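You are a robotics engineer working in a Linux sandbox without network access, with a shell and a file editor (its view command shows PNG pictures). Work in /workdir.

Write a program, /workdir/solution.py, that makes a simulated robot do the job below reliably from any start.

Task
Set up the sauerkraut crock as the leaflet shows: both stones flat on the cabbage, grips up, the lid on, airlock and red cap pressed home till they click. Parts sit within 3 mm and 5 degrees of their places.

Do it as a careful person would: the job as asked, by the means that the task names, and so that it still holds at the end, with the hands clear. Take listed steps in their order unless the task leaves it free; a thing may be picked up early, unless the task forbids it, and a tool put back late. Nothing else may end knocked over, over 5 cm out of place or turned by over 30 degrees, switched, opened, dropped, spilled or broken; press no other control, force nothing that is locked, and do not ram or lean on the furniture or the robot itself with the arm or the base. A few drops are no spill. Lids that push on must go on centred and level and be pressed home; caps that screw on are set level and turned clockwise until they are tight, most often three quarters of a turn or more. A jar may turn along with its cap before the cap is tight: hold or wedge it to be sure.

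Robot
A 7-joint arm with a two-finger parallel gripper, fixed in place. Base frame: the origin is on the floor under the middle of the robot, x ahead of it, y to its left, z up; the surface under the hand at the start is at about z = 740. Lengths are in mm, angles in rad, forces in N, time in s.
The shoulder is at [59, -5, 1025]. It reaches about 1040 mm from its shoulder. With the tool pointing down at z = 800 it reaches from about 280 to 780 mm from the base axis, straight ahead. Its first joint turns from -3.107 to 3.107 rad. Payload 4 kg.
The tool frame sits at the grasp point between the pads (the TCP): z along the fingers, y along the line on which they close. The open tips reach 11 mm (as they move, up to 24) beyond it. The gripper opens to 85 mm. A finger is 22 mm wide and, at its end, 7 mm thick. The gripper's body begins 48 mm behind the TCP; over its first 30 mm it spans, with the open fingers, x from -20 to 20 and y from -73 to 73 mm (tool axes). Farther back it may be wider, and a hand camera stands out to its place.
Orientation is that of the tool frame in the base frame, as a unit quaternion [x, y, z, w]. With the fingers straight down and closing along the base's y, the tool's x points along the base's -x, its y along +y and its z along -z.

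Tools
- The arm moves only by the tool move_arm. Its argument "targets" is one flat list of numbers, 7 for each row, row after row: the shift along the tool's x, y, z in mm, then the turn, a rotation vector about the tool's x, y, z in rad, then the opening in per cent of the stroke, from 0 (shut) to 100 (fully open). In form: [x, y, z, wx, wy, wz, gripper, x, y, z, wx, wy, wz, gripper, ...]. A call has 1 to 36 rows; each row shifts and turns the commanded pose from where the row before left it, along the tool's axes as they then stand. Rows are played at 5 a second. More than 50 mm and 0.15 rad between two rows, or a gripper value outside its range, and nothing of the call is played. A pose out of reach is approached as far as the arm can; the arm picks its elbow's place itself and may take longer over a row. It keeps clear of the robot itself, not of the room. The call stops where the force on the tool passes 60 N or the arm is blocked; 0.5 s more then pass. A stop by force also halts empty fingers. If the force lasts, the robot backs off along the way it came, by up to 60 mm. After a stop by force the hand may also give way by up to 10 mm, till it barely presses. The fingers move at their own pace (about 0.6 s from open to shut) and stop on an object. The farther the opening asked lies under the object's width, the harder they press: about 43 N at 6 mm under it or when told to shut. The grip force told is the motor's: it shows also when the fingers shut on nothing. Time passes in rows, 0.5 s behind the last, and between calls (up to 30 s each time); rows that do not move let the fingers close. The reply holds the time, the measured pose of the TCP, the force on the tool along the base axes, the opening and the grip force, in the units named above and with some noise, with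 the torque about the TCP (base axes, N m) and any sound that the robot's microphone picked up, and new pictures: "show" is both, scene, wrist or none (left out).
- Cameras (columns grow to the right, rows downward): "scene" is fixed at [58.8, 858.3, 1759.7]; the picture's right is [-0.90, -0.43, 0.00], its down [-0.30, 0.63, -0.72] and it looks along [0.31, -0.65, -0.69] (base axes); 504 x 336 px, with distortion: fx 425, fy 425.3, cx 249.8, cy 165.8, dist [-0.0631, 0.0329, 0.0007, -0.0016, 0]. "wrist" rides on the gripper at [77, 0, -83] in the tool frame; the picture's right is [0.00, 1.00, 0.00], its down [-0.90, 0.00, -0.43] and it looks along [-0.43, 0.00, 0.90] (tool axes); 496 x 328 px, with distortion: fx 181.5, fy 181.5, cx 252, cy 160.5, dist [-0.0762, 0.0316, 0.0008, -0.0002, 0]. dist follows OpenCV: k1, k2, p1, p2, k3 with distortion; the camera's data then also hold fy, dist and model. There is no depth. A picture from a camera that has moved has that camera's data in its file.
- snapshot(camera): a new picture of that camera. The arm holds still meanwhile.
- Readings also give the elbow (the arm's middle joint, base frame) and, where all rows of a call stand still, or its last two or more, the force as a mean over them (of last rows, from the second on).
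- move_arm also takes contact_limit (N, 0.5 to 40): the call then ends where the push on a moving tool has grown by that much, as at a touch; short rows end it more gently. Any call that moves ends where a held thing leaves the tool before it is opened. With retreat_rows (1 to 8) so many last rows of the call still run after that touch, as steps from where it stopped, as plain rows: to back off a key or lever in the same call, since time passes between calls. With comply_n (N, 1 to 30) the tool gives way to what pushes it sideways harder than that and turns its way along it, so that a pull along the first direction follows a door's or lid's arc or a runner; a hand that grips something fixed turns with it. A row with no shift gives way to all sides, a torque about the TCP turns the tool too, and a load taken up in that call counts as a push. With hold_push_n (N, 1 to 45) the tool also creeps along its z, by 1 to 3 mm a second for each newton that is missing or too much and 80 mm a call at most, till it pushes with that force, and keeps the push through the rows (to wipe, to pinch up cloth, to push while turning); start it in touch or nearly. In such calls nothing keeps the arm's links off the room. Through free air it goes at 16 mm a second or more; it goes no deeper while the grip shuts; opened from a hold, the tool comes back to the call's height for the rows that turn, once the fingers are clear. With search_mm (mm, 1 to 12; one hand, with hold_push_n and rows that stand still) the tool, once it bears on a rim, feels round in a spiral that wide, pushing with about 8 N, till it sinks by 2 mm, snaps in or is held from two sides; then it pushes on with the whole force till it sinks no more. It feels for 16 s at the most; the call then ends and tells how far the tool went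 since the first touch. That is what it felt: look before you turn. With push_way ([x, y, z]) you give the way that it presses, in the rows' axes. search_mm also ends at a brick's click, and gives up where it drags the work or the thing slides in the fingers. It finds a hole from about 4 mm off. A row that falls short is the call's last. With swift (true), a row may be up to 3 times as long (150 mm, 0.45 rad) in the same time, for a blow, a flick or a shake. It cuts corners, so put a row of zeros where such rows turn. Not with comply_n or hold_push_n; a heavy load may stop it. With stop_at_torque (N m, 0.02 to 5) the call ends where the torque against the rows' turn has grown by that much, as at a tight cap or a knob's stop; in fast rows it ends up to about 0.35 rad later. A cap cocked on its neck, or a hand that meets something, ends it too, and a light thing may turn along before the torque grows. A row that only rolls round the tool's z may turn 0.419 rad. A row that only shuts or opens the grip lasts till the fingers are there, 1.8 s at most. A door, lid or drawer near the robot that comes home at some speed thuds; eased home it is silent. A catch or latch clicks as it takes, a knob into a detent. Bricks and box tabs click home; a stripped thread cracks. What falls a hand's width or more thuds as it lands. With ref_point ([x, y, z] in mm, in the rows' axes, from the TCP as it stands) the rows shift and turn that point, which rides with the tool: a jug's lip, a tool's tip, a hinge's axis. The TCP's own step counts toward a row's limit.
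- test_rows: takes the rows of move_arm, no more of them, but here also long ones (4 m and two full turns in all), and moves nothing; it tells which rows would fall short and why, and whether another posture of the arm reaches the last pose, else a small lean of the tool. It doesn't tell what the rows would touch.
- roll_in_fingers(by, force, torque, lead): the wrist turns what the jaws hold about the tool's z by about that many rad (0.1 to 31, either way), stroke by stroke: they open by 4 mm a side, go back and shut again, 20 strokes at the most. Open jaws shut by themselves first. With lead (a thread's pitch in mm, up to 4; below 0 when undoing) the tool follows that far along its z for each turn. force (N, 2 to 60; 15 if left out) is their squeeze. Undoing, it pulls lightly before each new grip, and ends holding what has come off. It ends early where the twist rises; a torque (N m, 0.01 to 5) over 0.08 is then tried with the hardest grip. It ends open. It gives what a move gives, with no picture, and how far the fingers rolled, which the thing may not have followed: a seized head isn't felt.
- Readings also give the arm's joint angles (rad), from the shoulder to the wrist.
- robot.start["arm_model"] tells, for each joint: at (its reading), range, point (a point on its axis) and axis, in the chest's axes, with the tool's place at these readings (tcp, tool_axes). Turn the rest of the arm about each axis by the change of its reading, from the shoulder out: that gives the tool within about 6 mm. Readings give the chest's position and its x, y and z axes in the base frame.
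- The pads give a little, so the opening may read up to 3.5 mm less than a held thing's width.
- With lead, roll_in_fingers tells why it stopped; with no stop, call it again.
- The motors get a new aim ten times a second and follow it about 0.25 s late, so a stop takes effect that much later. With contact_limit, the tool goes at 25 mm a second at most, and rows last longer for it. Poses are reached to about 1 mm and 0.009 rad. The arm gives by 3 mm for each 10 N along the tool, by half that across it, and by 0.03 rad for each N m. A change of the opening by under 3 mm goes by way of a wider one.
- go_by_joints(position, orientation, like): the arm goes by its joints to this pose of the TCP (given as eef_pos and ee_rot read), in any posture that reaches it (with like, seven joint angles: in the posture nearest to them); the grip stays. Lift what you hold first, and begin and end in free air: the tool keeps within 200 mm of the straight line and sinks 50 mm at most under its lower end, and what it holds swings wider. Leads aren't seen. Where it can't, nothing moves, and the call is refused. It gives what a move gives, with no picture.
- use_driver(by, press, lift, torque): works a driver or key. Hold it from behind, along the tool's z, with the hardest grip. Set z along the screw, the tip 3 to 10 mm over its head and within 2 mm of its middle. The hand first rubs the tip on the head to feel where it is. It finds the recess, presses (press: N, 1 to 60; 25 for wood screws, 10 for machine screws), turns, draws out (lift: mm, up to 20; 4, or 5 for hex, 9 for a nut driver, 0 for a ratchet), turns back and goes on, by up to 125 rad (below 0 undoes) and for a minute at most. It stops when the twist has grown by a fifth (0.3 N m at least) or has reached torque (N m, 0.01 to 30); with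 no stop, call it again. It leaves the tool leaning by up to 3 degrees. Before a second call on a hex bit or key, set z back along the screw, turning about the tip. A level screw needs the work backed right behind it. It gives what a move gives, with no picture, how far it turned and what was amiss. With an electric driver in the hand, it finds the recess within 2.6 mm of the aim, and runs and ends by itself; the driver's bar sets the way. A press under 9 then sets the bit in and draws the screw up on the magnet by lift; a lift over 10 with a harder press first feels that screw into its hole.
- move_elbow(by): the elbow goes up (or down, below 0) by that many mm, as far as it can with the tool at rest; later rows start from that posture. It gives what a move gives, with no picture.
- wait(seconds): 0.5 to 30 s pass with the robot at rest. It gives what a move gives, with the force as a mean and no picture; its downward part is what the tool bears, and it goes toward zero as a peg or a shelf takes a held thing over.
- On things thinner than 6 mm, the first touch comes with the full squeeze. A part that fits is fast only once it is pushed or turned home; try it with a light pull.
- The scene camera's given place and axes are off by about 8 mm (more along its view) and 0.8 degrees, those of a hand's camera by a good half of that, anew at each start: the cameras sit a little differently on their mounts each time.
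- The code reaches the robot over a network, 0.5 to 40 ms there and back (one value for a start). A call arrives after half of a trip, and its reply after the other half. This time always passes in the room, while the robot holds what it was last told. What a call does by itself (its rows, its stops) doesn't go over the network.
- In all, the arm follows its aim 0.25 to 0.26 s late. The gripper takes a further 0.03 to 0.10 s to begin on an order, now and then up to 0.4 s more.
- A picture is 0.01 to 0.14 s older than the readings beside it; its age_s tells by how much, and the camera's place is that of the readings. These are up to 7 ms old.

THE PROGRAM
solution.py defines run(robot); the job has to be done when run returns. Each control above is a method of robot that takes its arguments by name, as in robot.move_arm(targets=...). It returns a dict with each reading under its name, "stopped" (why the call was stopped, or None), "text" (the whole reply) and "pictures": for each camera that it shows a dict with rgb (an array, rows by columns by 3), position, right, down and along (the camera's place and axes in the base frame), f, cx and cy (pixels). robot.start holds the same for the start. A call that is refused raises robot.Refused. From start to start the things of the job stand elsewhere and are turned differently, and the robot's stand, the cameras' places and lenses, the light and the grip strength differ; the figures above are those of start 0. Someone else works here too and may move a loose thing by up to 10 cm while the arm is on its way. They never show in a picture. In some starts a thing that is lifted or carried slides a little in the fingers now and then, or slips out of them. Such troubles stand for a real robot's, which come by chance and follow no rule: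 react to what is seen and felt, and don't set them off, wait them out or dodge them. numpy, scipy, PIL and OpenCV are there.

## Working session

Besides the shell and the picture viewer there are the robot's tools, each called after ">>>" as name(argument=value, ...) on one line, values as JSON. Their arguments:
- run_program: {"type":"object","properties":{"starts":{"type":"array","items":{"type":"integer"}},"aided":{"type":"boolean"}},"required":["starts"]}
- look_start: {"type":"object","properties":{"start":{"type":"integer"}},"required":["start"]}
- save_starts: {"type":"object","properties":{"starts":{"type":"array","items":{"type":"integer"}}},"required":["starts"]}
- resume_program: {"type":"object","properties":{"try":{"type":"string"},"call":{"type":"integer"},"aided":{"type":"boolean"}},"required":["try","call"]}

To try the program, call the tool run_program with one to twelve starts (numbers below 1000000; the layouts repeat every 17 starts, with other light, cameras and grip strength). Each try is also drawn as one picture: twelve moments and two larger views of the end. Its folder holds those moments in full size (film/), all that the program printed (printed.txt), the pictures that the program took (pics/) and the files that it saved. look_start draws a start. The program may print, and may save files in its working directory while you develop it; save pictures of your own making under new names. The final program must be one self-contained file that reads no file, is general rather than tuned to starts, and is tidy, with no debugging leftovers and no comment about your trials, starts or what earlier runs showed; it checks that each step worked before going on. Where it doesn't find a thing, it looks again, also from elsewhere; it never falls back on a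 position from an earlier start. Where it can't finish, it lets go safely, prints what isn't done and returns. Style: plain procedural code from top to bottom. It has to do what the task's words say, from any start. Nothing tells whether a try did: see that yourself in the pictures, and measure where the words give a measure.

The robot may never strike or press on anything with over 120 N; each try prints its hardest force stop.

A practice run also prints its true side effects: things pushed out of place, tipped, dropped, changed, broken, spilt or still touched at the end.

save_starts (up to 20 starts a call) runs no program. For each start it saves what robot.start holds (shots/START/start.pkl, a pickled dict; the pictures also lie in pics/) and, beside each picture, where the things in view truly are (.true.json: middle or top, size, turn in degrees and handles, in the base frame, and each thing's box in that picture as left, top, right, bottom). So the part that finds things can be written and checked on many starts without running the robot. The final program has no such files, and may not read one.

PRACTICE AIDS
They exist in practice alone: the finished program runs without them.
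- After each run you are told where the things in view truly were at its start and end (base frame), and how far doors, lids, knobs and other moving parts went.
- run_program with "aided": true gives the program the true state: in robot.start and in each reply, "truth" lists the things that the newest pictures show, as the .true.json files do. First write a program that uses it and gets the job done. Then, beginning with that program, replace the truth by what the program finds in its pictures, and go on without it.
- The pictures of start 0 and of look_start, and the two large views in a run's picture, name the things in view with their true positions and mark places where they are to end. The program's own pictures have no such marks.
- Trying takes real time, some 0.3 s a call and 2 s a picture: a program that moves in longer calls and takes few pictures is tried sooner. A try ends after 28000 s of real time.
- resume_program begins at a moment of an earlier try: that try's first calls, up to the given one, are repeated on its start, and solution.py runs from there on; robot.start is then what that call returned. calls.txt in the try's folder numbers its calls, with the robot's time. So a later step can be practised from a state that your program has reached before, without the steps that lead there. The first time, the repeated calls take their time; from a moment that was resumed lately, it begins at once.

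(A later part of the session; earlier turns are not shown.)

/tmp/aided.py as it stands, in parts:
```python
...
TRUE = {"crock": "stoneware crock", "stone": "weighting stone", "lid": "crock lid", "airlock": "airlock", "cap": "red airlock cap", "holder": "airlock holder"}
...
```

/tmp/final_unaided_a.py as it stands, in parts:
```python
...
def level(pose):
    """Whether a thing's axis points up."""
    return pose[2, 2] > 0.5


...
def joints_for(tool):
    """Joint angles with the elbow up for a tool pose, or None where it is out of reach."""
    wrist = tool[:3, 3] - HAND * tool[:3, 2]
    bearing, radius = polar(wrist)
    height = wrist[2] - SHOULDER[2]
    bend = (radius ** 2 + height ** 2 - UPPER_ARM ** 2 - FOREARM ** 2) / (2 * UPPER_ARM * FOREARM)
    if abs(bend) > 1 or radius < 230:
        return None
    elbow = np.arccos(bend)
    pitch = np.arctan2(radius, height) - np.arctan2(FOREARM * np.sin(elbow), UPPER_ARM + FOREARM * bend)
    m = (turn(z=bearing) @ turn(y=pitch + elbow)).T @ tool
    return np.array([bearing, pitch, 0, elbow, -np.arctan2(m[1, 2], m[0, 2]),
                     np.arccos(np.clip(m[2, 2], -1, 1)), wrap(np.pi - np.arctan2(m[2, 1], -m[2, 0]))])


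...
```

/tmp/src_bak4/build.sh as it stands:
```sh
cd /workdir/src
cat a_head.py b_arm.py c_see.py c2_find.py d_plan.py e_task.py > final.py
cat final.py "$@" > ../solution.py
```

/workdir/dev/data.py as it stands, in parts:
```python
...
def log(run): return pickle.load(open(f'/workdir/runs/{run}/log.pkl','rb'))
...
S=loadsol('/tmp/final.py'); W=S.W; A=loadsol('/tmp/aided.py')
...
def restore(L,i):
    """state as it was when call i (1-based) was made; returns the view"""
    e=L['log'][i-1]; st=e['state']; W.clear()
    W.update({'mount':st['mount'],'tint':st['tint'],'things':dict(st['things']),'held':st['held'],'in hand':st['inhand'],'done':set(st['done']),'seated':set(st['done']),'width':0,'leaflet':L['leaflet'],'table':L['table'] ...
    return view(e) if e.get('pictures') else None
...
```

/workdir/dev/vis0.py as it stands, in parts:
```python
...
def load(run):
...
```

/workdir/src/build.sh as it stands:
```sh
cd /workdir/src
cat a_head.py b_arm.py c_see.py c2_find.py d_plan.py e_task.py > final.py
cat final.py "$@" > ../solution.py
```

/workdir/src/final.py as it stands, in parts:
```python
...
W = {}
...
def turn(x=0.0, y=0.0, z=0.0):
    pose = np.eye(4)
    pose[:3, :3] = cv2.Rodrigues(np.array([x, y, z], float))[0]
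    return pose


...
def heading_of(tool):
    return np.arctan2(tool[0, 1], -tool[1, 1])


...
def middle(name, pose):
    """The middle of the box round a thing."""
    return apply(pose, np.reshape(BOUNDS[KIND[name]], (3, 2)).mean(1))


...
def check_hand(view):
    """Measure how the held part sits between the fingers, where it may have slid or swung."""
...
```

```bash
cd /workdir; python - <<'EOF'
import json,glob,os,numpy as np,cv2
crocks={"1012":[584,-77],"1013":[608,65],"1014":[560,288],"1015":[538,418],"1016":[186,613],"2000":[560,288],"2003":[625,-84],"2006":[408,-87],"2009":[656,-176],"2012":[664,-145],"2015":[584,-77],"2018":[538,418]}
T=[]
for s,(cx,cy) in crocks.items():
    out=[]; J=sorted(glob.glob('runs/045_start%s/pics/*_wrist.json'%s)); P=[np.array(json.load(open(j))['position']) for j in J]
    for k,(j,p) in enumerate(zip(J,P)):
        if np.hypot(p[0]-cx,p[1]-cy)<110 and k>6: out.append('%s(%d):%.0f'%(os.path.basename(j)[:3],k,p[2]))
    k=max(k for k in range(8,len(P)) if np.linalg.norm(P[k]-P[k-1])<6 and np.hypot(P[k][0]-cx,P[k][1]-cy)<110 and P[k][2]<1065)
    j=J[k]; c=json.load(open(j)); p=P[k]; n=int(os.path.basename(j)[:3])
    print(s,'last open',n,'call~',n-k-3,'|',' '.join(out))
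    R=np.array([c['right'],c['down'],c['along']]); l=R@(np.array([cx,cy,840])-p); u=l[:2]/l[2]*c['f']+(c['cx'],c['cy']); h=c['f']*85/l[2]
    t=cv2.warpAffine(cv2.imread(j[:-4]+'png'),np.array([[120/h,0,120-u[0]*120/h],[0,120/h,120-u[1]*120/h]]),(240,240),flags=cv2.INTER_CUBIC)
    t=(255*(t/255)**0.8).astype(np.uint8); cv2.putText(t,s,(3,14),0,0.5,(0,0,255),1); T.append(t)
cv2.imwrite('viz/open_045.png',np.vstack([np.hstack(T[i:i+4]) for i in (0,4,8)]))
EOF
```

```text
1012 last open 86 call~ 67 | 038(9):1025 057(10):1058 071(13):1040 082(14):1059 084(15):1058 086(16):1059 098(19):1071 109(20):1087 135(24):1150 147(27):1103 158(28):1152
1013 last open 90 call~ 68 | 049(12):1025 059(13):1059 073(16):1026 086(17):1058 088(18):1058 090(19):1058 103(22):1061 115(23):1088 139(27):1149 150(30):1100 161(31):1153 163(32):1170
1014 last open 84 call~ 65 | 038(9):1026 053(10):1058 067(13):1048 080(14):1058 082(15):1058 084(16):1058 099(19):1063 111(20):1087 159(28):1149 173(31):1107 187(32):1153
1015 last open 76 call~ 57 | 035(9):1027 044(10):1058 057(13):1028 072(14):1058 074(15):1058 076(16):1058 088(19):1072 100(20):1087 124(24):1149 138(27):1106 149(28):1153
1016 last open 73 call~ 54 | 036(9):1027 045(10):1058 058(13):1026 069(14):1058 071(15):1058 073(16):1058 087(19):1062 098(20):1088 144(28):1149 157(31):1114 168(32):1153
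2000 last open 73 call~ 54 | 036(9):1026 045(10):1058 058(13):1050 069(14):1058 071(15):1058 073(16):1058 087(19):1062 098(20):1087 143(30):1171 150(33):1174 199(43):1149 210(46):1105 222(47):1152 224(48):1169
2003 last open 97 call~ 75 | 053(12):1023 065(13):1058 080(16):1026 093(17):1058 095(18):1058 097(19):1058 111(22):1062 124(23):1088 165(30):1149 178(33):1104 180(34):1111 188(35):1112 200(36):1152 203(37):1169
2006 last open 87 call~ 68 | 041(9):1026 052(10):1049 066(13):1026 082(14):1048 084(15):1048 087(16):1048 112(22):1059 125(23):1079 177(31):1141 190(34):1105 204(35):1144
2009 last open 109 call~ 90 | 044(9):1023 071(10):1057 087(13):1026 103(14):1059 107(15):1059 109(16):1058 123(19):1062 133(20):1087 198(31):1149 210(34):1105 222(35):1152
2012 last open 78 call~ 59 | 038(9):1026 048(10):1058 061(13):1040 074(14):1058 076(15):1058 078(16):1058 091(19):1062 100(20):1087 145(28):1150 157(31):1103 167(32):1153
2015 last open 86 call~ 66 | 038(9):1027 051(10):1058 066(13):1040 068(14):1048 082(15):1058 084(16):1058 086(17):1059 125(26):1076 140(27):1087 165(31):1150 180(34):1103 189(35):1152 191(36):1170
2018 last open 84 call~ 64 | 040(9):1027 049(10):1059 062(13):1026 064(14):1033 080(15):1058 082(16):1058 084(17):1058 097(20):1072 108(21):1086 134(25):1148 146(28):1105 148(29):1113 155(30):1113 162(31):1113 169(32):1113 183(33):1152
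```

View /workdir/viz/open_045.png

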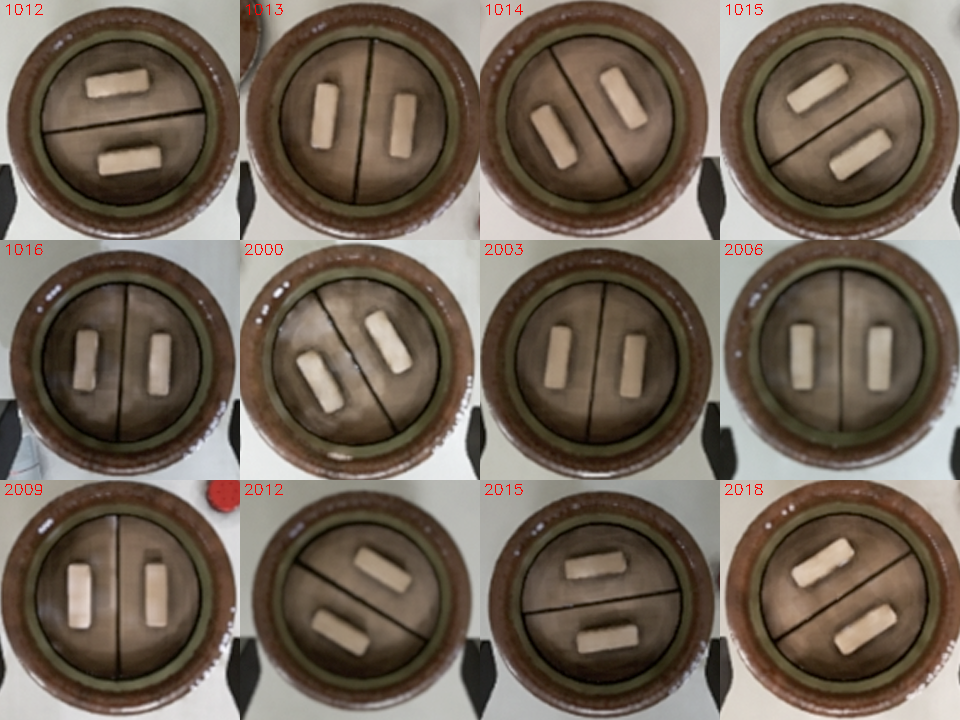

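```bash
cd /workdir; cat > dev/strip.py <<'EOF'
import sys,glob,json,os,cv2,numpy as np
rows=[]
for spec in sys.argv[2:]:
    run,a,b=spec.split(':'); J=sorted(glob.glob('/workdir/runs/*_start%s/pics/*_wrist.json'%run)); J=[j for j in J if j.split('/')[-3][:3] in('032','045')]
    T=[]
    for k in range(int(a),int(b)+1):
        im=cv2.imread(J[k][:-4]+'png')[:, 68:428]; t=cv2.resize((255*(im/255)**0.85).astype(np.uint8),(180,164),interpolation=cv2.INTER_AREA)
        cv2.putText(t,'%s k%d #%s z%.0f'%(run,k,os.path.basename(J[k])[:3],json.load(open(J[k]))['position'][2]),(2,11),0,0.38,(0,0,255),1); T.append(t)
    while len(T)%8: T.append(T[0]*0)
    rows+=[np.hstack(T[i:i+8]) for i in range(0,len(T),8)]
cv2.imwrite('/workdir/viz/%s.png'%sys.argv[1],np.vstack(rows))
EOF
python dev/strip.py s1 2000:21:43 2015:18:26 2018:26:33 2003:7:12; python dev/strip.py s2 2003:24:37 2006:17:22 2009:21:31 1013:7:12
```

```text
(no output)
```

View /workdir/viz/s1.png

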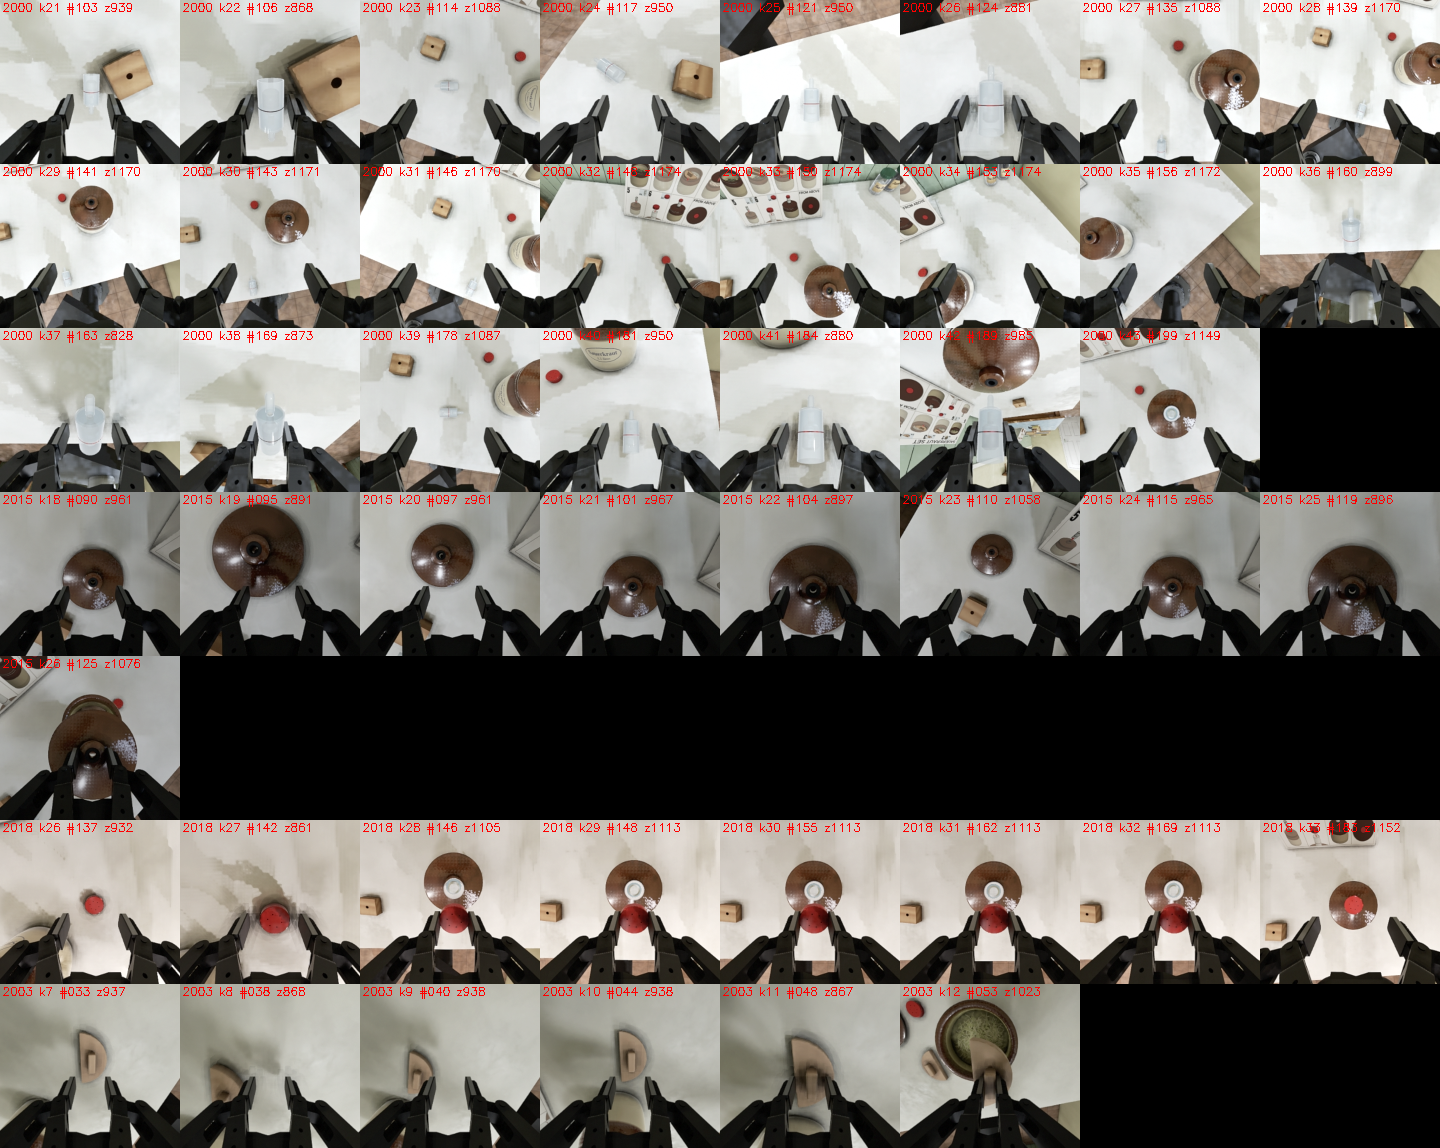

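View /workdir/viz/s2.png

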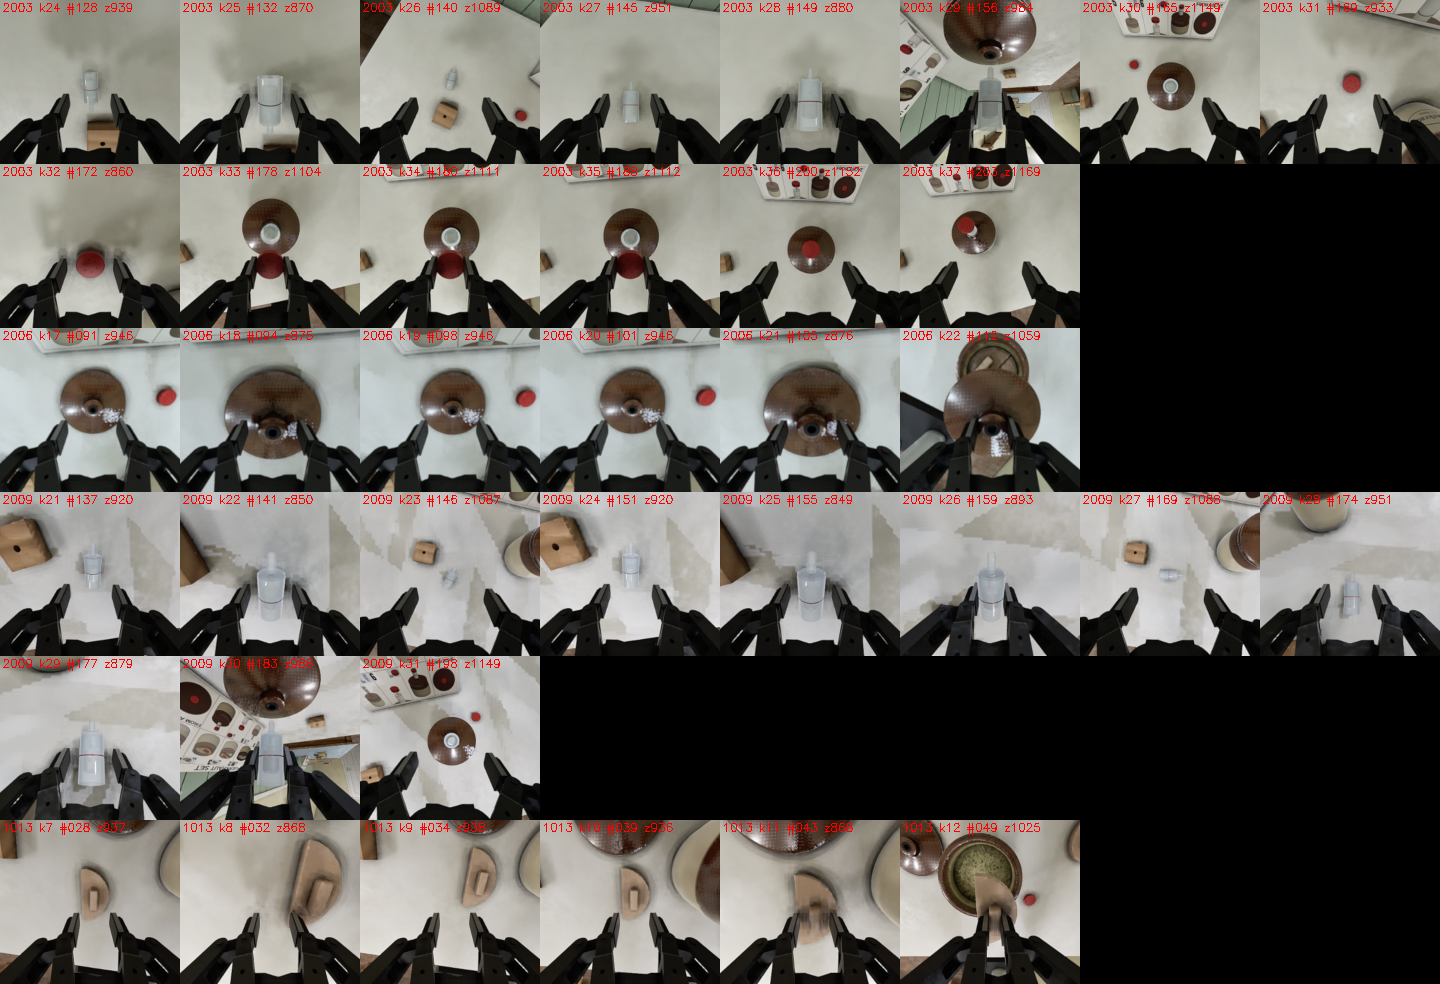

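```bash
cd /workdir; python dev/strip.py s3 1000:22:36 1003:7:22 1007:29:35 1009:11:16; python dev/strip.py s4 1009:24:34 1010:17:22 1010:24:35 1011:17:22
```

```text
(no output)
```

View /workdir/viz/s3.png

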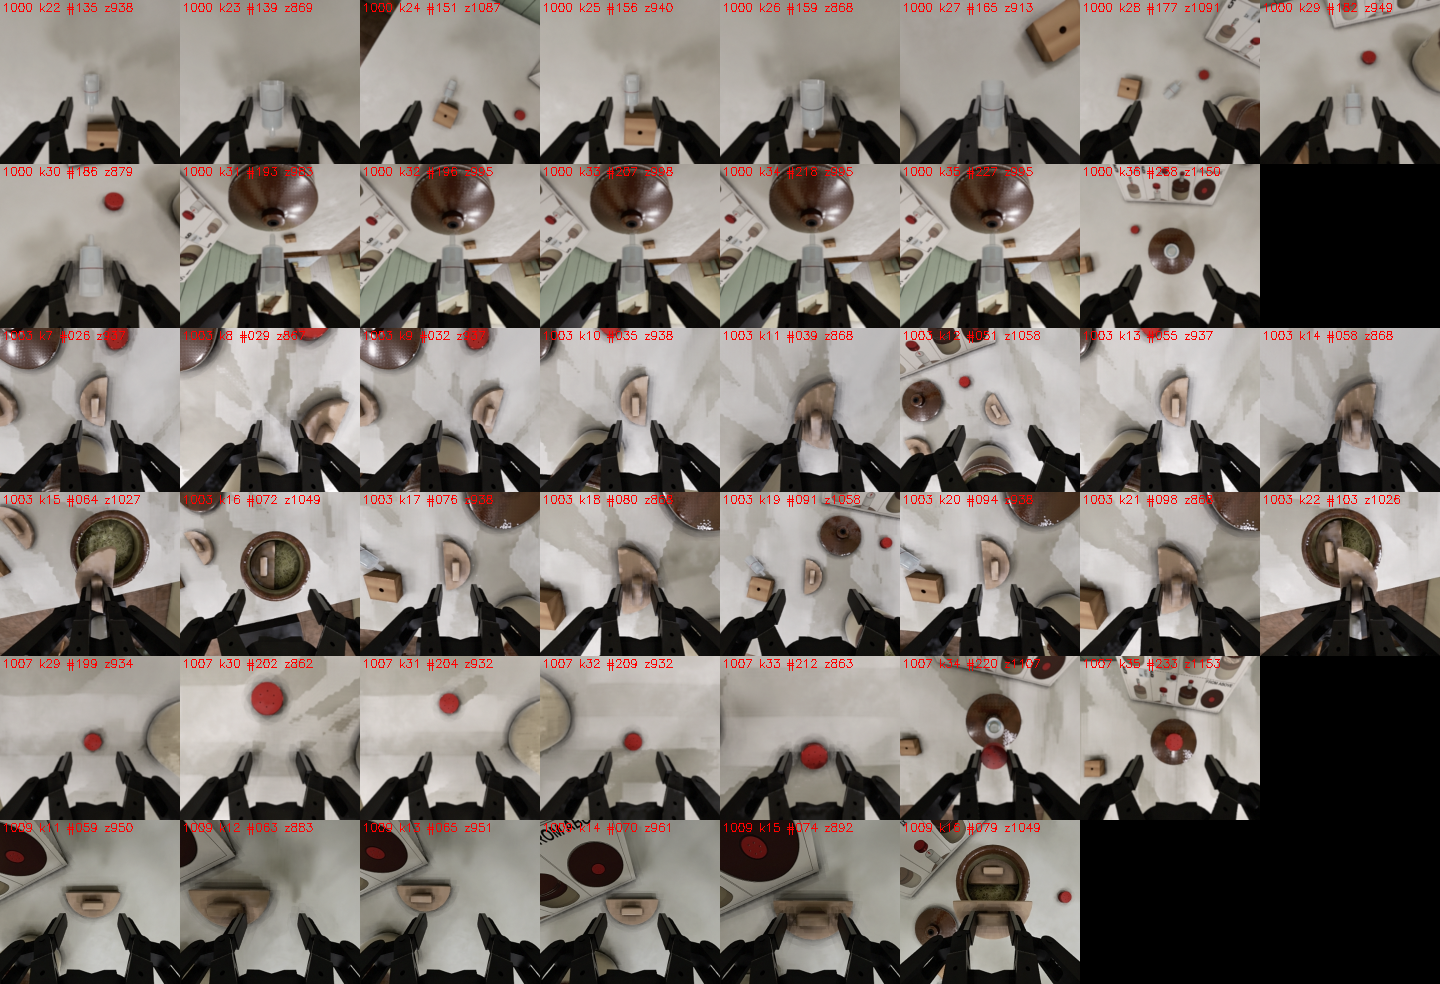

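View /workdir/viz/s4.png

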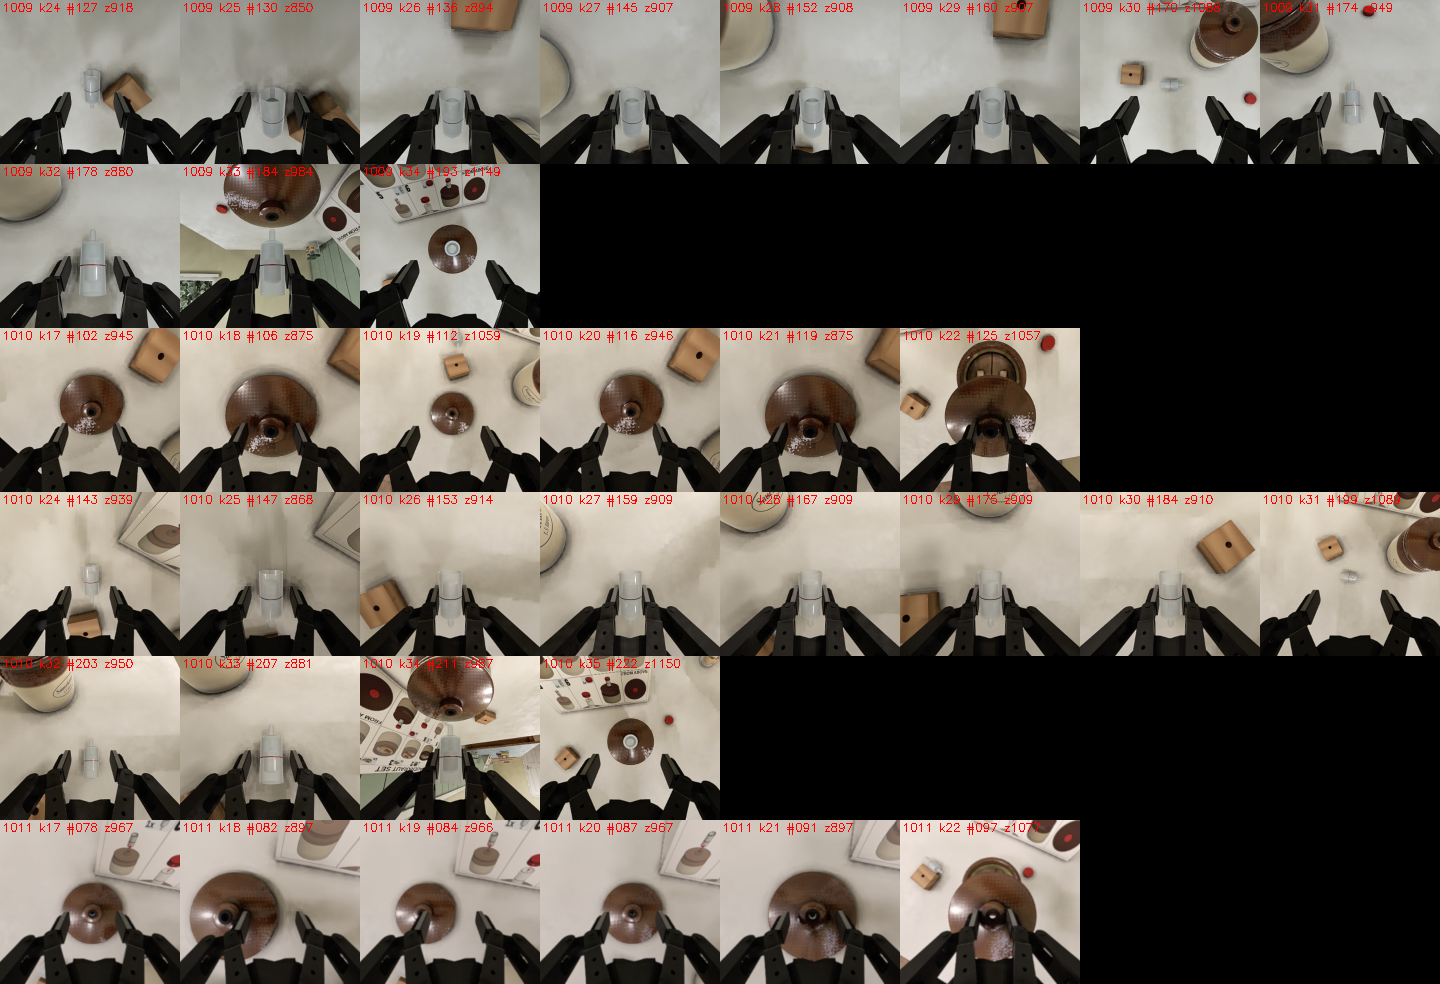

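```bash
cd /workdir; sed -n 112,165p runs/032_start1010/calls.txt | awk '{printf "%s:%s%s  ", $1,$2,($4=="wait"?"w":"")}'; echo; sed -n 98,140p runs/032_start1009/calls.txt | awk '{printf "%s:%s%s  ", $1,$2,($4=="wait"?"w":"")}'; cat > dev/probe_hand.py <<'EOF'
import numpy as np
from scipy.spatial.transform import Rotation
def run(robot):
    s = robot.start
    print(s["text"][:300].replace("\n", " | "))
    shut = s["grip_force"] > 10
    r = robot.move_arm(targets=[0] * 6 + [0 if shut else min(100, s["opening"] / 0.85)], show="both")
    R = Rotation.from_quat(r["ee_rot"]).as_matrix()
    for t in r["truth"]:
        if t["name"] == "airlock":
            print("tcp", r["eef_pos"], "lean", round(np.degrees(np.arccos(-R[2, 2]))), "op", r["opening"], "centre", t["centre"], "in tool", (R.T @ (np.array(t["centre"]) - r["eef_pos"])).round(1), "tilt", t["tilt"])
EOF
cp dev/probe_hand.py solution.py
```

```text
112:211.3  113:214.2  114:219.8  115:221.0w  116:221.8  117:222.8  118:226.1  119:226.8  120:228.7  121:230.2  122:238.1  123:239.6  124:240.3  125:242.4  126:243.8  127:244.9  128:246.4  129:248.5  130:249.2  131:250.8  132:252.2  133:253.2  134:254.8  135:256.0w  136:257.6  137:258.3  138:259.8  139:261.2  140:262.4  141:263.9  142:265.6  143:266.8w  144:267.5  145:269.0  146:270.5  147:271.6  148:273.1  149:274.3w  150:282.2  151:285.1  152:285.8  153:287.2  154:288.5w  155:289.9  156:290.9  157:292.5  158:297.1  159:298.0  160:298.9  161:300.5  162:301.7w  163:307.4  164:308.7w  165:309.8  
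98:186.4  99:190.2  100:196.0  101:197.2w  102:197.9  103:198.9  104:202.2  105:203.0  106:204.8  107:206.3  108:214.1  109:215.2  110:216.0  111:217.8  112:219.8  113:220.7  114:222.2  115:223.4w  116:231.1  117:231.8  118:233.4  119:235.7  120:236.7  121:238.2  122:239.4w  123:241.0  124:241.7  125:243.2  126:245.4  127:246.6  128:248.1  129:254.5  130:255.7w  131:256.4  132:258.6  133:259.8w  134:263.2  135:264.1  136:265.6  137:272.6  138:273.5  139:274.2  140:275.7  
```

>>> resume_program(try="032_start1010", call=124, aided=true)

```text
start 1010: the program ran to its end; ended at 239 s after 1 calls; force stops 0; side effects: none; picture: runs/046_start1010/film.png
truly, at the start (base frame, mm): stoneware crock middle [708.0, -128.0, 804.0], turned -119.0 degrees; weighting stone middle [458.0, -43.0, 758.0], turned 47.0 degrees; weighting stone middle [524.0, -242.0, 758.0], turned 129.0 degrees; crock lid middle [525.0, 134.0, 758.0], turned -18.0 degrees; airlock middle [797.0, 192.0, 756.0], turned 113.0 degrees; red airlock cap middle [769.0, -323.0, 746.0], turned 55.0 degrees
truly, at the end (base frame, mm): stoneware crock middle [708.0, -128.0, 804.0], turned -119.0 degrees; crock lid middle [708.0, -129.0, 879.0], turned -128.0 degrees; airlock middle [793.0, 208.0, 756.0], turned 119.0 degrees; red airlock cap middle [769.0, -323.0, 746.0], turned 55.0 degrees; airlock holder middle [687.0, 164.0, 756.0], turned -55.0 degrees; leaflet middle [986.0, -42.0, 873.0], turned -94.0 degrees
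time_s: 238.6 | eef_pos: [560.7, 98.3, 815.1] | ee_rot: [0.767, -0.627, 0.105, 0.081] | wrist_force: [0.6, 0.7, 0.3] | mean force: [-0.06, -0.12, 0.03] | moment: [0.01, 0.02, -0.03] | opening: 0.0 | grip_force: 26.9 | joint angles: [0.609, 0.778, 0.431, 1.597, -0.045, 0.831, -1.632] | elbow: [309.2, 164.4, 1319.5] | jo
tcp [560.7, 98.3, 815.2] lean 15 op 0.0 centre [793.0, 208.0, 756.0] in tool [ -75.  -249.1   42.8] tilt 90
```

>>> resume_program(try="032_start1010", call=127, aided=true)

```text
start 1010: the program ran to its end; ended at 245 s after 1 calls; force stops 0; side effects: none; picture: runs/047_start1010/film.png
truly, at the start (base frame, mm): stoneware crock middle [708.0, -128.0, 804.0], turned -119.0 degrees; weighting stone middle [458.0, -43.0, 758.0], turned 47.0 degrees; weighting stone middle [524.0, -242.0, 758.0], turned 129.0 degrees; crock lid middle [525.0, 134.0, 758.0], turned -18.0 degrees; airlock middle [797.0, 192.0, 756.0], turned 113.0 degrees; red airlock cap middle [769.0, -323.0, 746.0], turned 55.0 degrees
truly, at the end (base frame, mm): stoneware crock middle [708.0, -128.0, 804.0], turned -119.0 degrees; crock lid middle [708.0, -129.0, 879.0], turned -128.0 degrees; airlock middle [793.0, 208.0, 756.0], turned 119.0 degrees; red airlock cap middle [769.0, -323.0, 746.0], turned 55.0 degrees; airlock holder middle [687.0, 164.0, 756.0], turned -55.0 degrees; leaflet middle [986.0, -42.0, 873.0], turned -94.0 degrees
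time_s: 244.0 | eef_pos: [559.7, 99.4, 766.2] | ee_rot: [0.745, -0.61, 0.213, 0.166] | wrist_force: [0.3, 0.8, 0.8] | moment: [-0.01, 0.0, 0.0] | opening: 0.1 | grip_force: 27.0 | joint angles: [0.841, 0.993, 0.588, 1.566, 0.063, 0.81, -1.876] | elbow: [298.7, 260.4, 1253.4] | joints allow a turn about the tool's z o
tcp [559.8, 99.3, 766.3] lean 31 op 0.1 centre [793.0, 208.0, 756.0] in tool [ -58.6 -250.   -19.7] tilt 90
```

>>> resume_program(try="032_start1009", call=113, aided=true)

```text
start 1009: the program ran to its end; ended at 221 s after 1 calls; force stops 0; side effects: kraut airlock is still touched; picture: runs/048_start1009/film.png
truly, at the start (base frame, mm): stoneware crock middle [664.0, -145.0, 804.0], turned 158.0 degrees; weighting stone middle [435.0, -43.0, 758.0], turned -164.0 degrees; weighting stone middle [743.0, -357.0, 758.0], turned 66.0 degrees; crock lid middle [701.0, 89.0, 758.0], turned -86.0 degrees; airlock middle [527.0, 206.0, 756.0], turned 131.0 degrees; red airlock cap middle [472.0, -296.0, 746.0], turned -1.0 degrees; airlock holder middle [565.0, 144.0, 756.0], turned -93.0 degrees
truly, at the end (base frame, mm): stoneware crock middle [664.0, -145.0, 804.0], turned 158.0 degrees; crock lid middle [664.0, -144.0, 879.0], turned -116.0 degrees; airlock middle [529.0, -5.0, 759.0], turned 180.0 degrees; red airlock cap middle [472.0, -296.0, 746.0], turned -1.0 degrees; airlock holder middle [565.0, 144.0, 756.0], turned -93.0 degrees; leaflet middle [939.0, -133.0, 873.0], turned -90.0 degrees
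time_s: 220.7 | eef_pos: [528.7, 21.5, 776.5] | ee_rot: [0.704, 0.701, 0.081, -0.08] | wrist_force: [-0.3, 0.7, 0.0] | moment: [0.02, 0.03, 0.04] | opening: 31.5 | grip_force: 39.7 | joint angles: [-0.447, 0.834, -0.539, 1.751, 0.265, 0.663, 1.415] | elbow: [337.3, -139.0, 1311.6] | joints allow a turn about the tool
tcp [528.7, 21.4, 776.5] lean 13 op 31.5 centre [529.0, -5.0, 759.0] in tool [-29.7   0.4  11.1] tilt 77
```

```bash
cd /workdir; sh src/build.sh; cp src/final.py /tmp/final.py; cat src/shim_log.py | cut -c1-260; cat dev/eh2.py | cut -c1-260; sed -n 1,16p dev/data.py | cut -c1-220
```

```text
# ================= development shim
import pickle, time, traceback, types
np.set_printoptions(precision=1, suppress=True, linewidth=200)
LOG = []
_run = run
def run(robot):
    import inspect
    def wrapcall(fn):
        def call(**kw):
            r = getattr(robot, fn)(**kw)
            stack = [f.function for f in inspect.stack(0)[1:8]]
            e = {k: v for k, v in r.items() if k not in ('chest axes', 'chest position')}
            e.update(fn=fn, stack=stack, state=dict(things=dict(W.get('things', {})), tint=W.get('tint'), split=W.get('split'), moved=W.get('split unsure'), held=W.get('held'), inhand=W.get('in hand'), done=set(W.get('seated', ())), asked=W.get('asked'), mount
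            LOG.append(e)
            heard = [l for l in r['text'].splitlines() if 'heard' in l or 'short' in l]
            if (heard and 'snap' not in heard[0]) or (r['stopped'] and 'as was asked' not in r['stopped']):
                print('  !', len(LOG), r['time_s'], stack[:4], heard, str(r['stopped'])[:150], np.array(r['eef_pos']), r['opening'])
            return r
        return call
    proxy = types.SimpleNamespace(start=robot.start, Refused=robot.Refused, **{f: wrapcall(f) for f in ('move_arm', 'snapshot', 'go_by_joints', 'wait')})
    t0 = time.process_time()
    try:
        _run(proxy)
    except Exception:
        print(traceback.format_exc()[-900:])
    finally:
        print('END done', sorted(W['seated']), 't', LOG[-1]['time_s'], 'calls', len(LOG), 'pics', sum(bool(e.get('pictures')) for e in LOG), 'cpu %.0f' % (time.process_time() - t0))
        pickle.dump(dict(start=robot.start, log=LOG, leaflet=W['leaflet'], table=W.get('table')), open('log.pkl', 'wb'))
# replay check_hand() as it ran, and with a made-up swing of the belief
import os; os.environ['NOBUILD']='1'
from data import *
RUNS=sorted(r.split('/')[-2] for r in glob.glob('/workdir/runs/0[2-9][0-9]_*/log.pkl') if r.split('/')[-2][:3] in sys.argv)
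KINDS=[k for k in sys.argv if k in S.HELD] or list(S.HELD)
if os.environ.get('X'): exec(os.environ['X'],S.__dict__)
def one(run):
    L=log(run); R=[]; rng=np.random.default_rng(0); first=None
    for i,e in enumerate(L['log'],1):
        if not e['state']['held']: first=None
        elif first is None: first=e['state']['inhand']
        if not(e.get('pictures') and e['state']['held'] and e.get('truth') and e['opening']>8 and e['stack'][1]=='hover'): continue
        if S.KIND[e['state']['held']] not in KINDS: continue
        v=restore(L,i); n=W['held']; c=S.middle(n,v['tool']@W['in hand'])
        P=[t for t in e['truth'] if t['name']==A.TRUE[S.KIND[n]]]
        if not P: continue
        t=min(P,key=lambda t:np.linalg.norm(t['centre']-c)); M=v['tool'][:3,:3].T
        for sw in (0,rng.choice([-1,1])*rng.uniform(.1,.3)):
            W['in hand']=S.shift(*M@(0,0,rng.uniform(0,4)*bool(sw)))@S.shift(z=16)@S.turn(y=sw)@S.shift(z=-16)@first; W['dbg']=(0,0)
            S.check_hand(v); p=v['tool']@W['in hand']; q=v['tool']@e['state']['inhand']
            R.append((S.KIND[n],run[9:]+':%d'%i,sw,M@(S.middle(n,p)-t['centre']),np.degrees(np.arccos(p[2,2].clip(-1,1)))-t['tilt'],W['dbg']))
    return R
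if __name__=='__main__':
    from multiprocessing import Pool
    cv2.setNumThreads(1)
    R=sum(Pool(2).map(one,RUNS,1),[])
    for c in sorted({r[0] for r in R}):
      for slid in (0,1):
        Q=[r for r in R if r[0]==c and bool(r[2])==slid]
        G=[r for r in Q if np.hypot(*r[3][::2])<2.5 and abs(r[4])<4]; B=[r for r in Q if not any(r is g for g in G)]
        D=np.array([[*r[3],r[4]] for r in G]); q=np.array([r[5] for r in G])
        print('%-8s %d n%3d mean'%(c,slid,len(G)),D.mean(0),'sd',D.std(0),'share min %.2f med %.2f'%(q[:,1].min(),np.median(q[:,1])),'BAD',len(B))
        for r in B[:int(os.environ.get('N',4))]: print('     ',r[1],'%.2f'%r[2],r[3],'%.0f'%r[4],np.round(r[5],2).tolist())
import sys,glob,pickle,numpy as np,cv2,json
sys.path.insert(0,'/workdir/dev')
from mont import mont
from fake import loadsol
np.set_printoptions(precision=1,suppress=True,linewidth=200)
def log(run): return pickle.load(open(f'/workdir/runs/{run}/log.pkl','rb'))
def pics(run): return [e for e in log(run)['log'] if e.get('pictures') and 'wrist' in e['pictures']]
SURVEYS=[f'015_start{s}' for s in (0,1,4,5,6,7,8,9,10,11,12,13)]+[f'016_start{s}' for s in (14,15,16)]+['013_start2','013_start3']
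def bgr(e): return np.ascontiguousarray(e['pictures']['wrist']['rgb'][...,::-1])
import os,subprocess
subprocess.run('sh /workdir/src/build.sh shim_log.py shim_truth.py; cp /workdir/solution.py /tmp/aided.py; cp /workdir/src/final.py /tmp/final.py',shell=True) if not os.environ.get('NOBUILD') else 0
S=loadsol('/tmp/final.py'); W=S.W; A=loadsol('/tmp/aided.py')
def nominal():
    m=S.shift(77,0,-83.3)@S.turn(y=np.radians(-25.5))@S.turn(z=np.pi/2); return m
def view(e):
    W['clicks']=0; S.note(e); v=S.make_view(e['pictures']['wrist']); v['e']=e; return v
```

```bash
cd /workdir/dev; cat > eh3.py <<'EOF'
# check_hand on the airlock: error before and after, lying (set_down) and upright (line_up)
import os; os.environ['NOBUILD']='1'
from data import *
RUNS=sorted(r.split('/')[-2] for r in glob.glob('/workdir/runs/0[2-9][0-9]_*/log.pkl') if r.split('/')[-2][:3] in ('022','023','025','026','027','029','031'))
if os.environ.get('X'): exec(os.environ['X'],S.__dict__)
def one(run):
    L=log(run); R=[]
    for i,e in enumerate(L['log'],1):
        n=e['state']['held']
        if not(e.get('pictures') and n==sys.argv[1] and e.get('truth') and e['opening']>8 and e['stack'][1]=='hover'): continue
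        v=restore(L,i); P=[t for t in e['truth'] if t['name']==A.TRUE[n]]
        if not P: continue
        t=P[0]; q=v['tool']@W['in hand']; S.check_hand(v); p=v['tool']@W['in hand']; H=S.turn(z=-S.heading_of(v['tool']))[:3,:3]
        f=lambda p:np.r_[H@(S.middle(n,p)-t['centre']),np.degrees(np.arccos(abs(p[2,2]).clip(-1,1)))-min(t['tilt'],180-t['tilt'])]
        R.append((e['stack'][2],run+':%d'%i,f(q),f(p),not np.allclose(p,q),t['tilt']))
    return R
if __name__=='__main__':
    from multiprocessing import Pool
    cv2.setNumThreads(1)
    R=sum(Pool(2).map(one,RUNS,1),[])
    for c in sorted({r[0] for r in R}):
        Q=[r for r in R if r[0]==c]; print(c,len(Q),'changed',sum(r[4] for r in Q))
        for r in Q:
            if r[4] or np.abs(r[3][:3]).max()>2.5 or abs(r[3][3])>4: print('  ',r[1],'before',r[2],'after',r[3] if r[4] else 'same','true tilt',r[5])
EOF
python eh3.py airlock; python eh3.py cap
```

```text
line_up 85 changed 8
   022_start54:152 before [ 1.  -0.2  4.1 -1.8] after [-0.2 -0.1  1.5  1.8] true tilt 2
   022_start58:484 before [ 0.1  0.2 -0.   0.3] after [0.2 0.2 1.6 5.6] true tilt 0
   023_start72:159 before [  2.3   0.1  -0.4 -15.8] after [ 0.   0.1 -0.  -1.2] true tilt 16
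   023_start72:169 before [  6.7   0.2   4.7 -14.8] after same true tilt 15
   023_start72:177 before [  6.5  -0.1   4.8 -14.5] after same true tilt 15
   023_start72:186 before [  7.2   0.1   4.6 -14.8] after same true tilt 15
   023_start72:195 before [  7.    0.4   5.1 -14.8] after [1.3 0.4 0.4 1.4] true tilt 15
   023_start72:205 before [  6.6  -0.2   4.5 -14.7] after same true tilt 15
   023_start72:216 before [  6.5  -0.2   5.1 -15.8] after same true tilt 16
   023_start72:224 before [  6.6   0.1   4.8 -14.9] after same true tilt 15
   023_start73:197 before [ 2.  -0.2  4.4 -2.8] after [-1.  -0.2  0.5 -1.7] true tilt 3
   025_start79:140 before [-0.3  0.1  0.3  0.3] after [0.5 0.1 2.3 5.9] true tilt 0
   025_start79:143 before [ 0.5 -0.5  1.9 -5.9] after same true tilt 6
   025_start79:151 before [ 0.5  0.4  1.7 -5.9] after same true tilt 6
   025_start79:157 before [ 0.5 -0.2  1.5 -5.9] after same true tilt 6
   025_start79:165 before [ 0.5 -0.5  1.2 -5.9] after same true tilt 6
   027_start81:164 before [-0.3 -0.7  0.2 -0.9] after [ 0.4 -0.7  1.9  4.5] true tilt 1
   027_start81:167 before [ 0.7 -0.5  1.9 -4.6] after same true tilt 5
   031_start109:143 before [-0.2  0.4  0.4  0.1] after [-1.5  0.4  0.6  1.3] true tilt 0
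set_down 56 changed 9
   022_start62:95 before [-0.1 -0.  -0.4 -0. ] after [-0.9 -0.  -1.4 -2.5] true tilt 90
   023_start69:108 before [ 0.5 -0.1 -0.1 -0. ] after [ 0.3 -0.1  0.7 -2.1] true tilt 90
   023_start72:231 before [-4.6  0.3  6.8 15.9] after same true tilt 106
   023_start72:239 before [-4.7  0.4  6.9 15.8] after same true tilt 106
   023_start72:245 before [-4.2  0.3  6.9 14.9] after same true tilt 105
   023_start72:252 before [-4.5  0.5  7.1 15.9] after same true tilt 106
   027_start81:119 before [-1.2  0.1 -0.8 -0.1] after [ -1.4   0.1   2.6 -15.1] true tilt 90
   027_start81:125 before [-2.   0.2  2.7 14.9] after [-2.9  0.2  0.4 14. ] true tilt 105
   027_start91:94 before [ 0.5  0.6 -0.2 -0.1] after [ 0.9  0.6  0.2 -3.5] true tilt 90
   029_start101:108 before [ 1.1  0.4 -0.2 -0.1] after [-0.8  0.4 -2.2 -0.1] true tilt 90
   029_start102:99 before [ 0.3 -0.2  0.5 -0.2] after [ 0.4 -0.2  0.6 -3.2] true tilt 90
   029_start103:131 before [ 0.8  0.1 -0.4 -0.5] after [ 1.   0.   3.2 -6.7] true tilt 90
   031_start108:104 before [ 0.1 -0.3 -0.3 -0. ] after [ 1.  -0.3  1.6 -0.4] true tilt 90
line_up 69 changed 5
   022_start62:136 before [ 0.2 -0.  -5.3 -0.7] after [ 0.  -0.  -0.   0.4] true tilt 1
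   022_start62:138 before [-1.1 -0.1 -1.4 -5.8] after same true tilt 6
   022_start64:132 before [ 0.   0.3 -0.8 -5.7] after same true tilt 6
   023_start68:219 before [  6.8  -0.2   6.2 -10.9] after [  1.   -0.2  -0.6 -10.4] true tilt 11
   023_start68:221 before [  1.   -0.2  -1.  -12.9] after same true tilt 13
   027_start93:174 before [ 0.3  0.2  1.  -2.9] after [ 0.3  0.2 -1.2 -2.5] true tilt 3
   027_start98:146 before [ 0.  -0.4  0.2  0.2] after [-0.3 -0.4 -2.4  0.2] true tilt 0
   029_start100:136 before [ 0.   0.1 -2.2  0.1] after [ 0.5  0.  -0.1  0.9] true tilt 0
set_down 1 changed 0
```

```bash
cd /workdir; python - <<'EOF'
p='src/e_task.py'
s=open(p).read()
old='''        return None
    check_hand(view)
    return view
'''
new='''        return None
    # Seen from above, a lying airlock shows too little of its height and slope.
    if level(W["tool"] @ W["in hand"]):
        check_hand(view)
    return view
'''
assert s.count(old)==1
open(p,'w').write(s.replace(old,new))
EOF
sh src/build.sh; diff solution.py /tmp/final_unaided_a.py; cp solution.py /tmp/final_unaided_b.py
```

```text
1354,1356c1354
<     # Seen from above, a lying airlock shows too little of its height and slope.
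<     if level(W["tool"] @ W["in hand"]):
<         check_hand(view)
---
>     check_hand(view)
```

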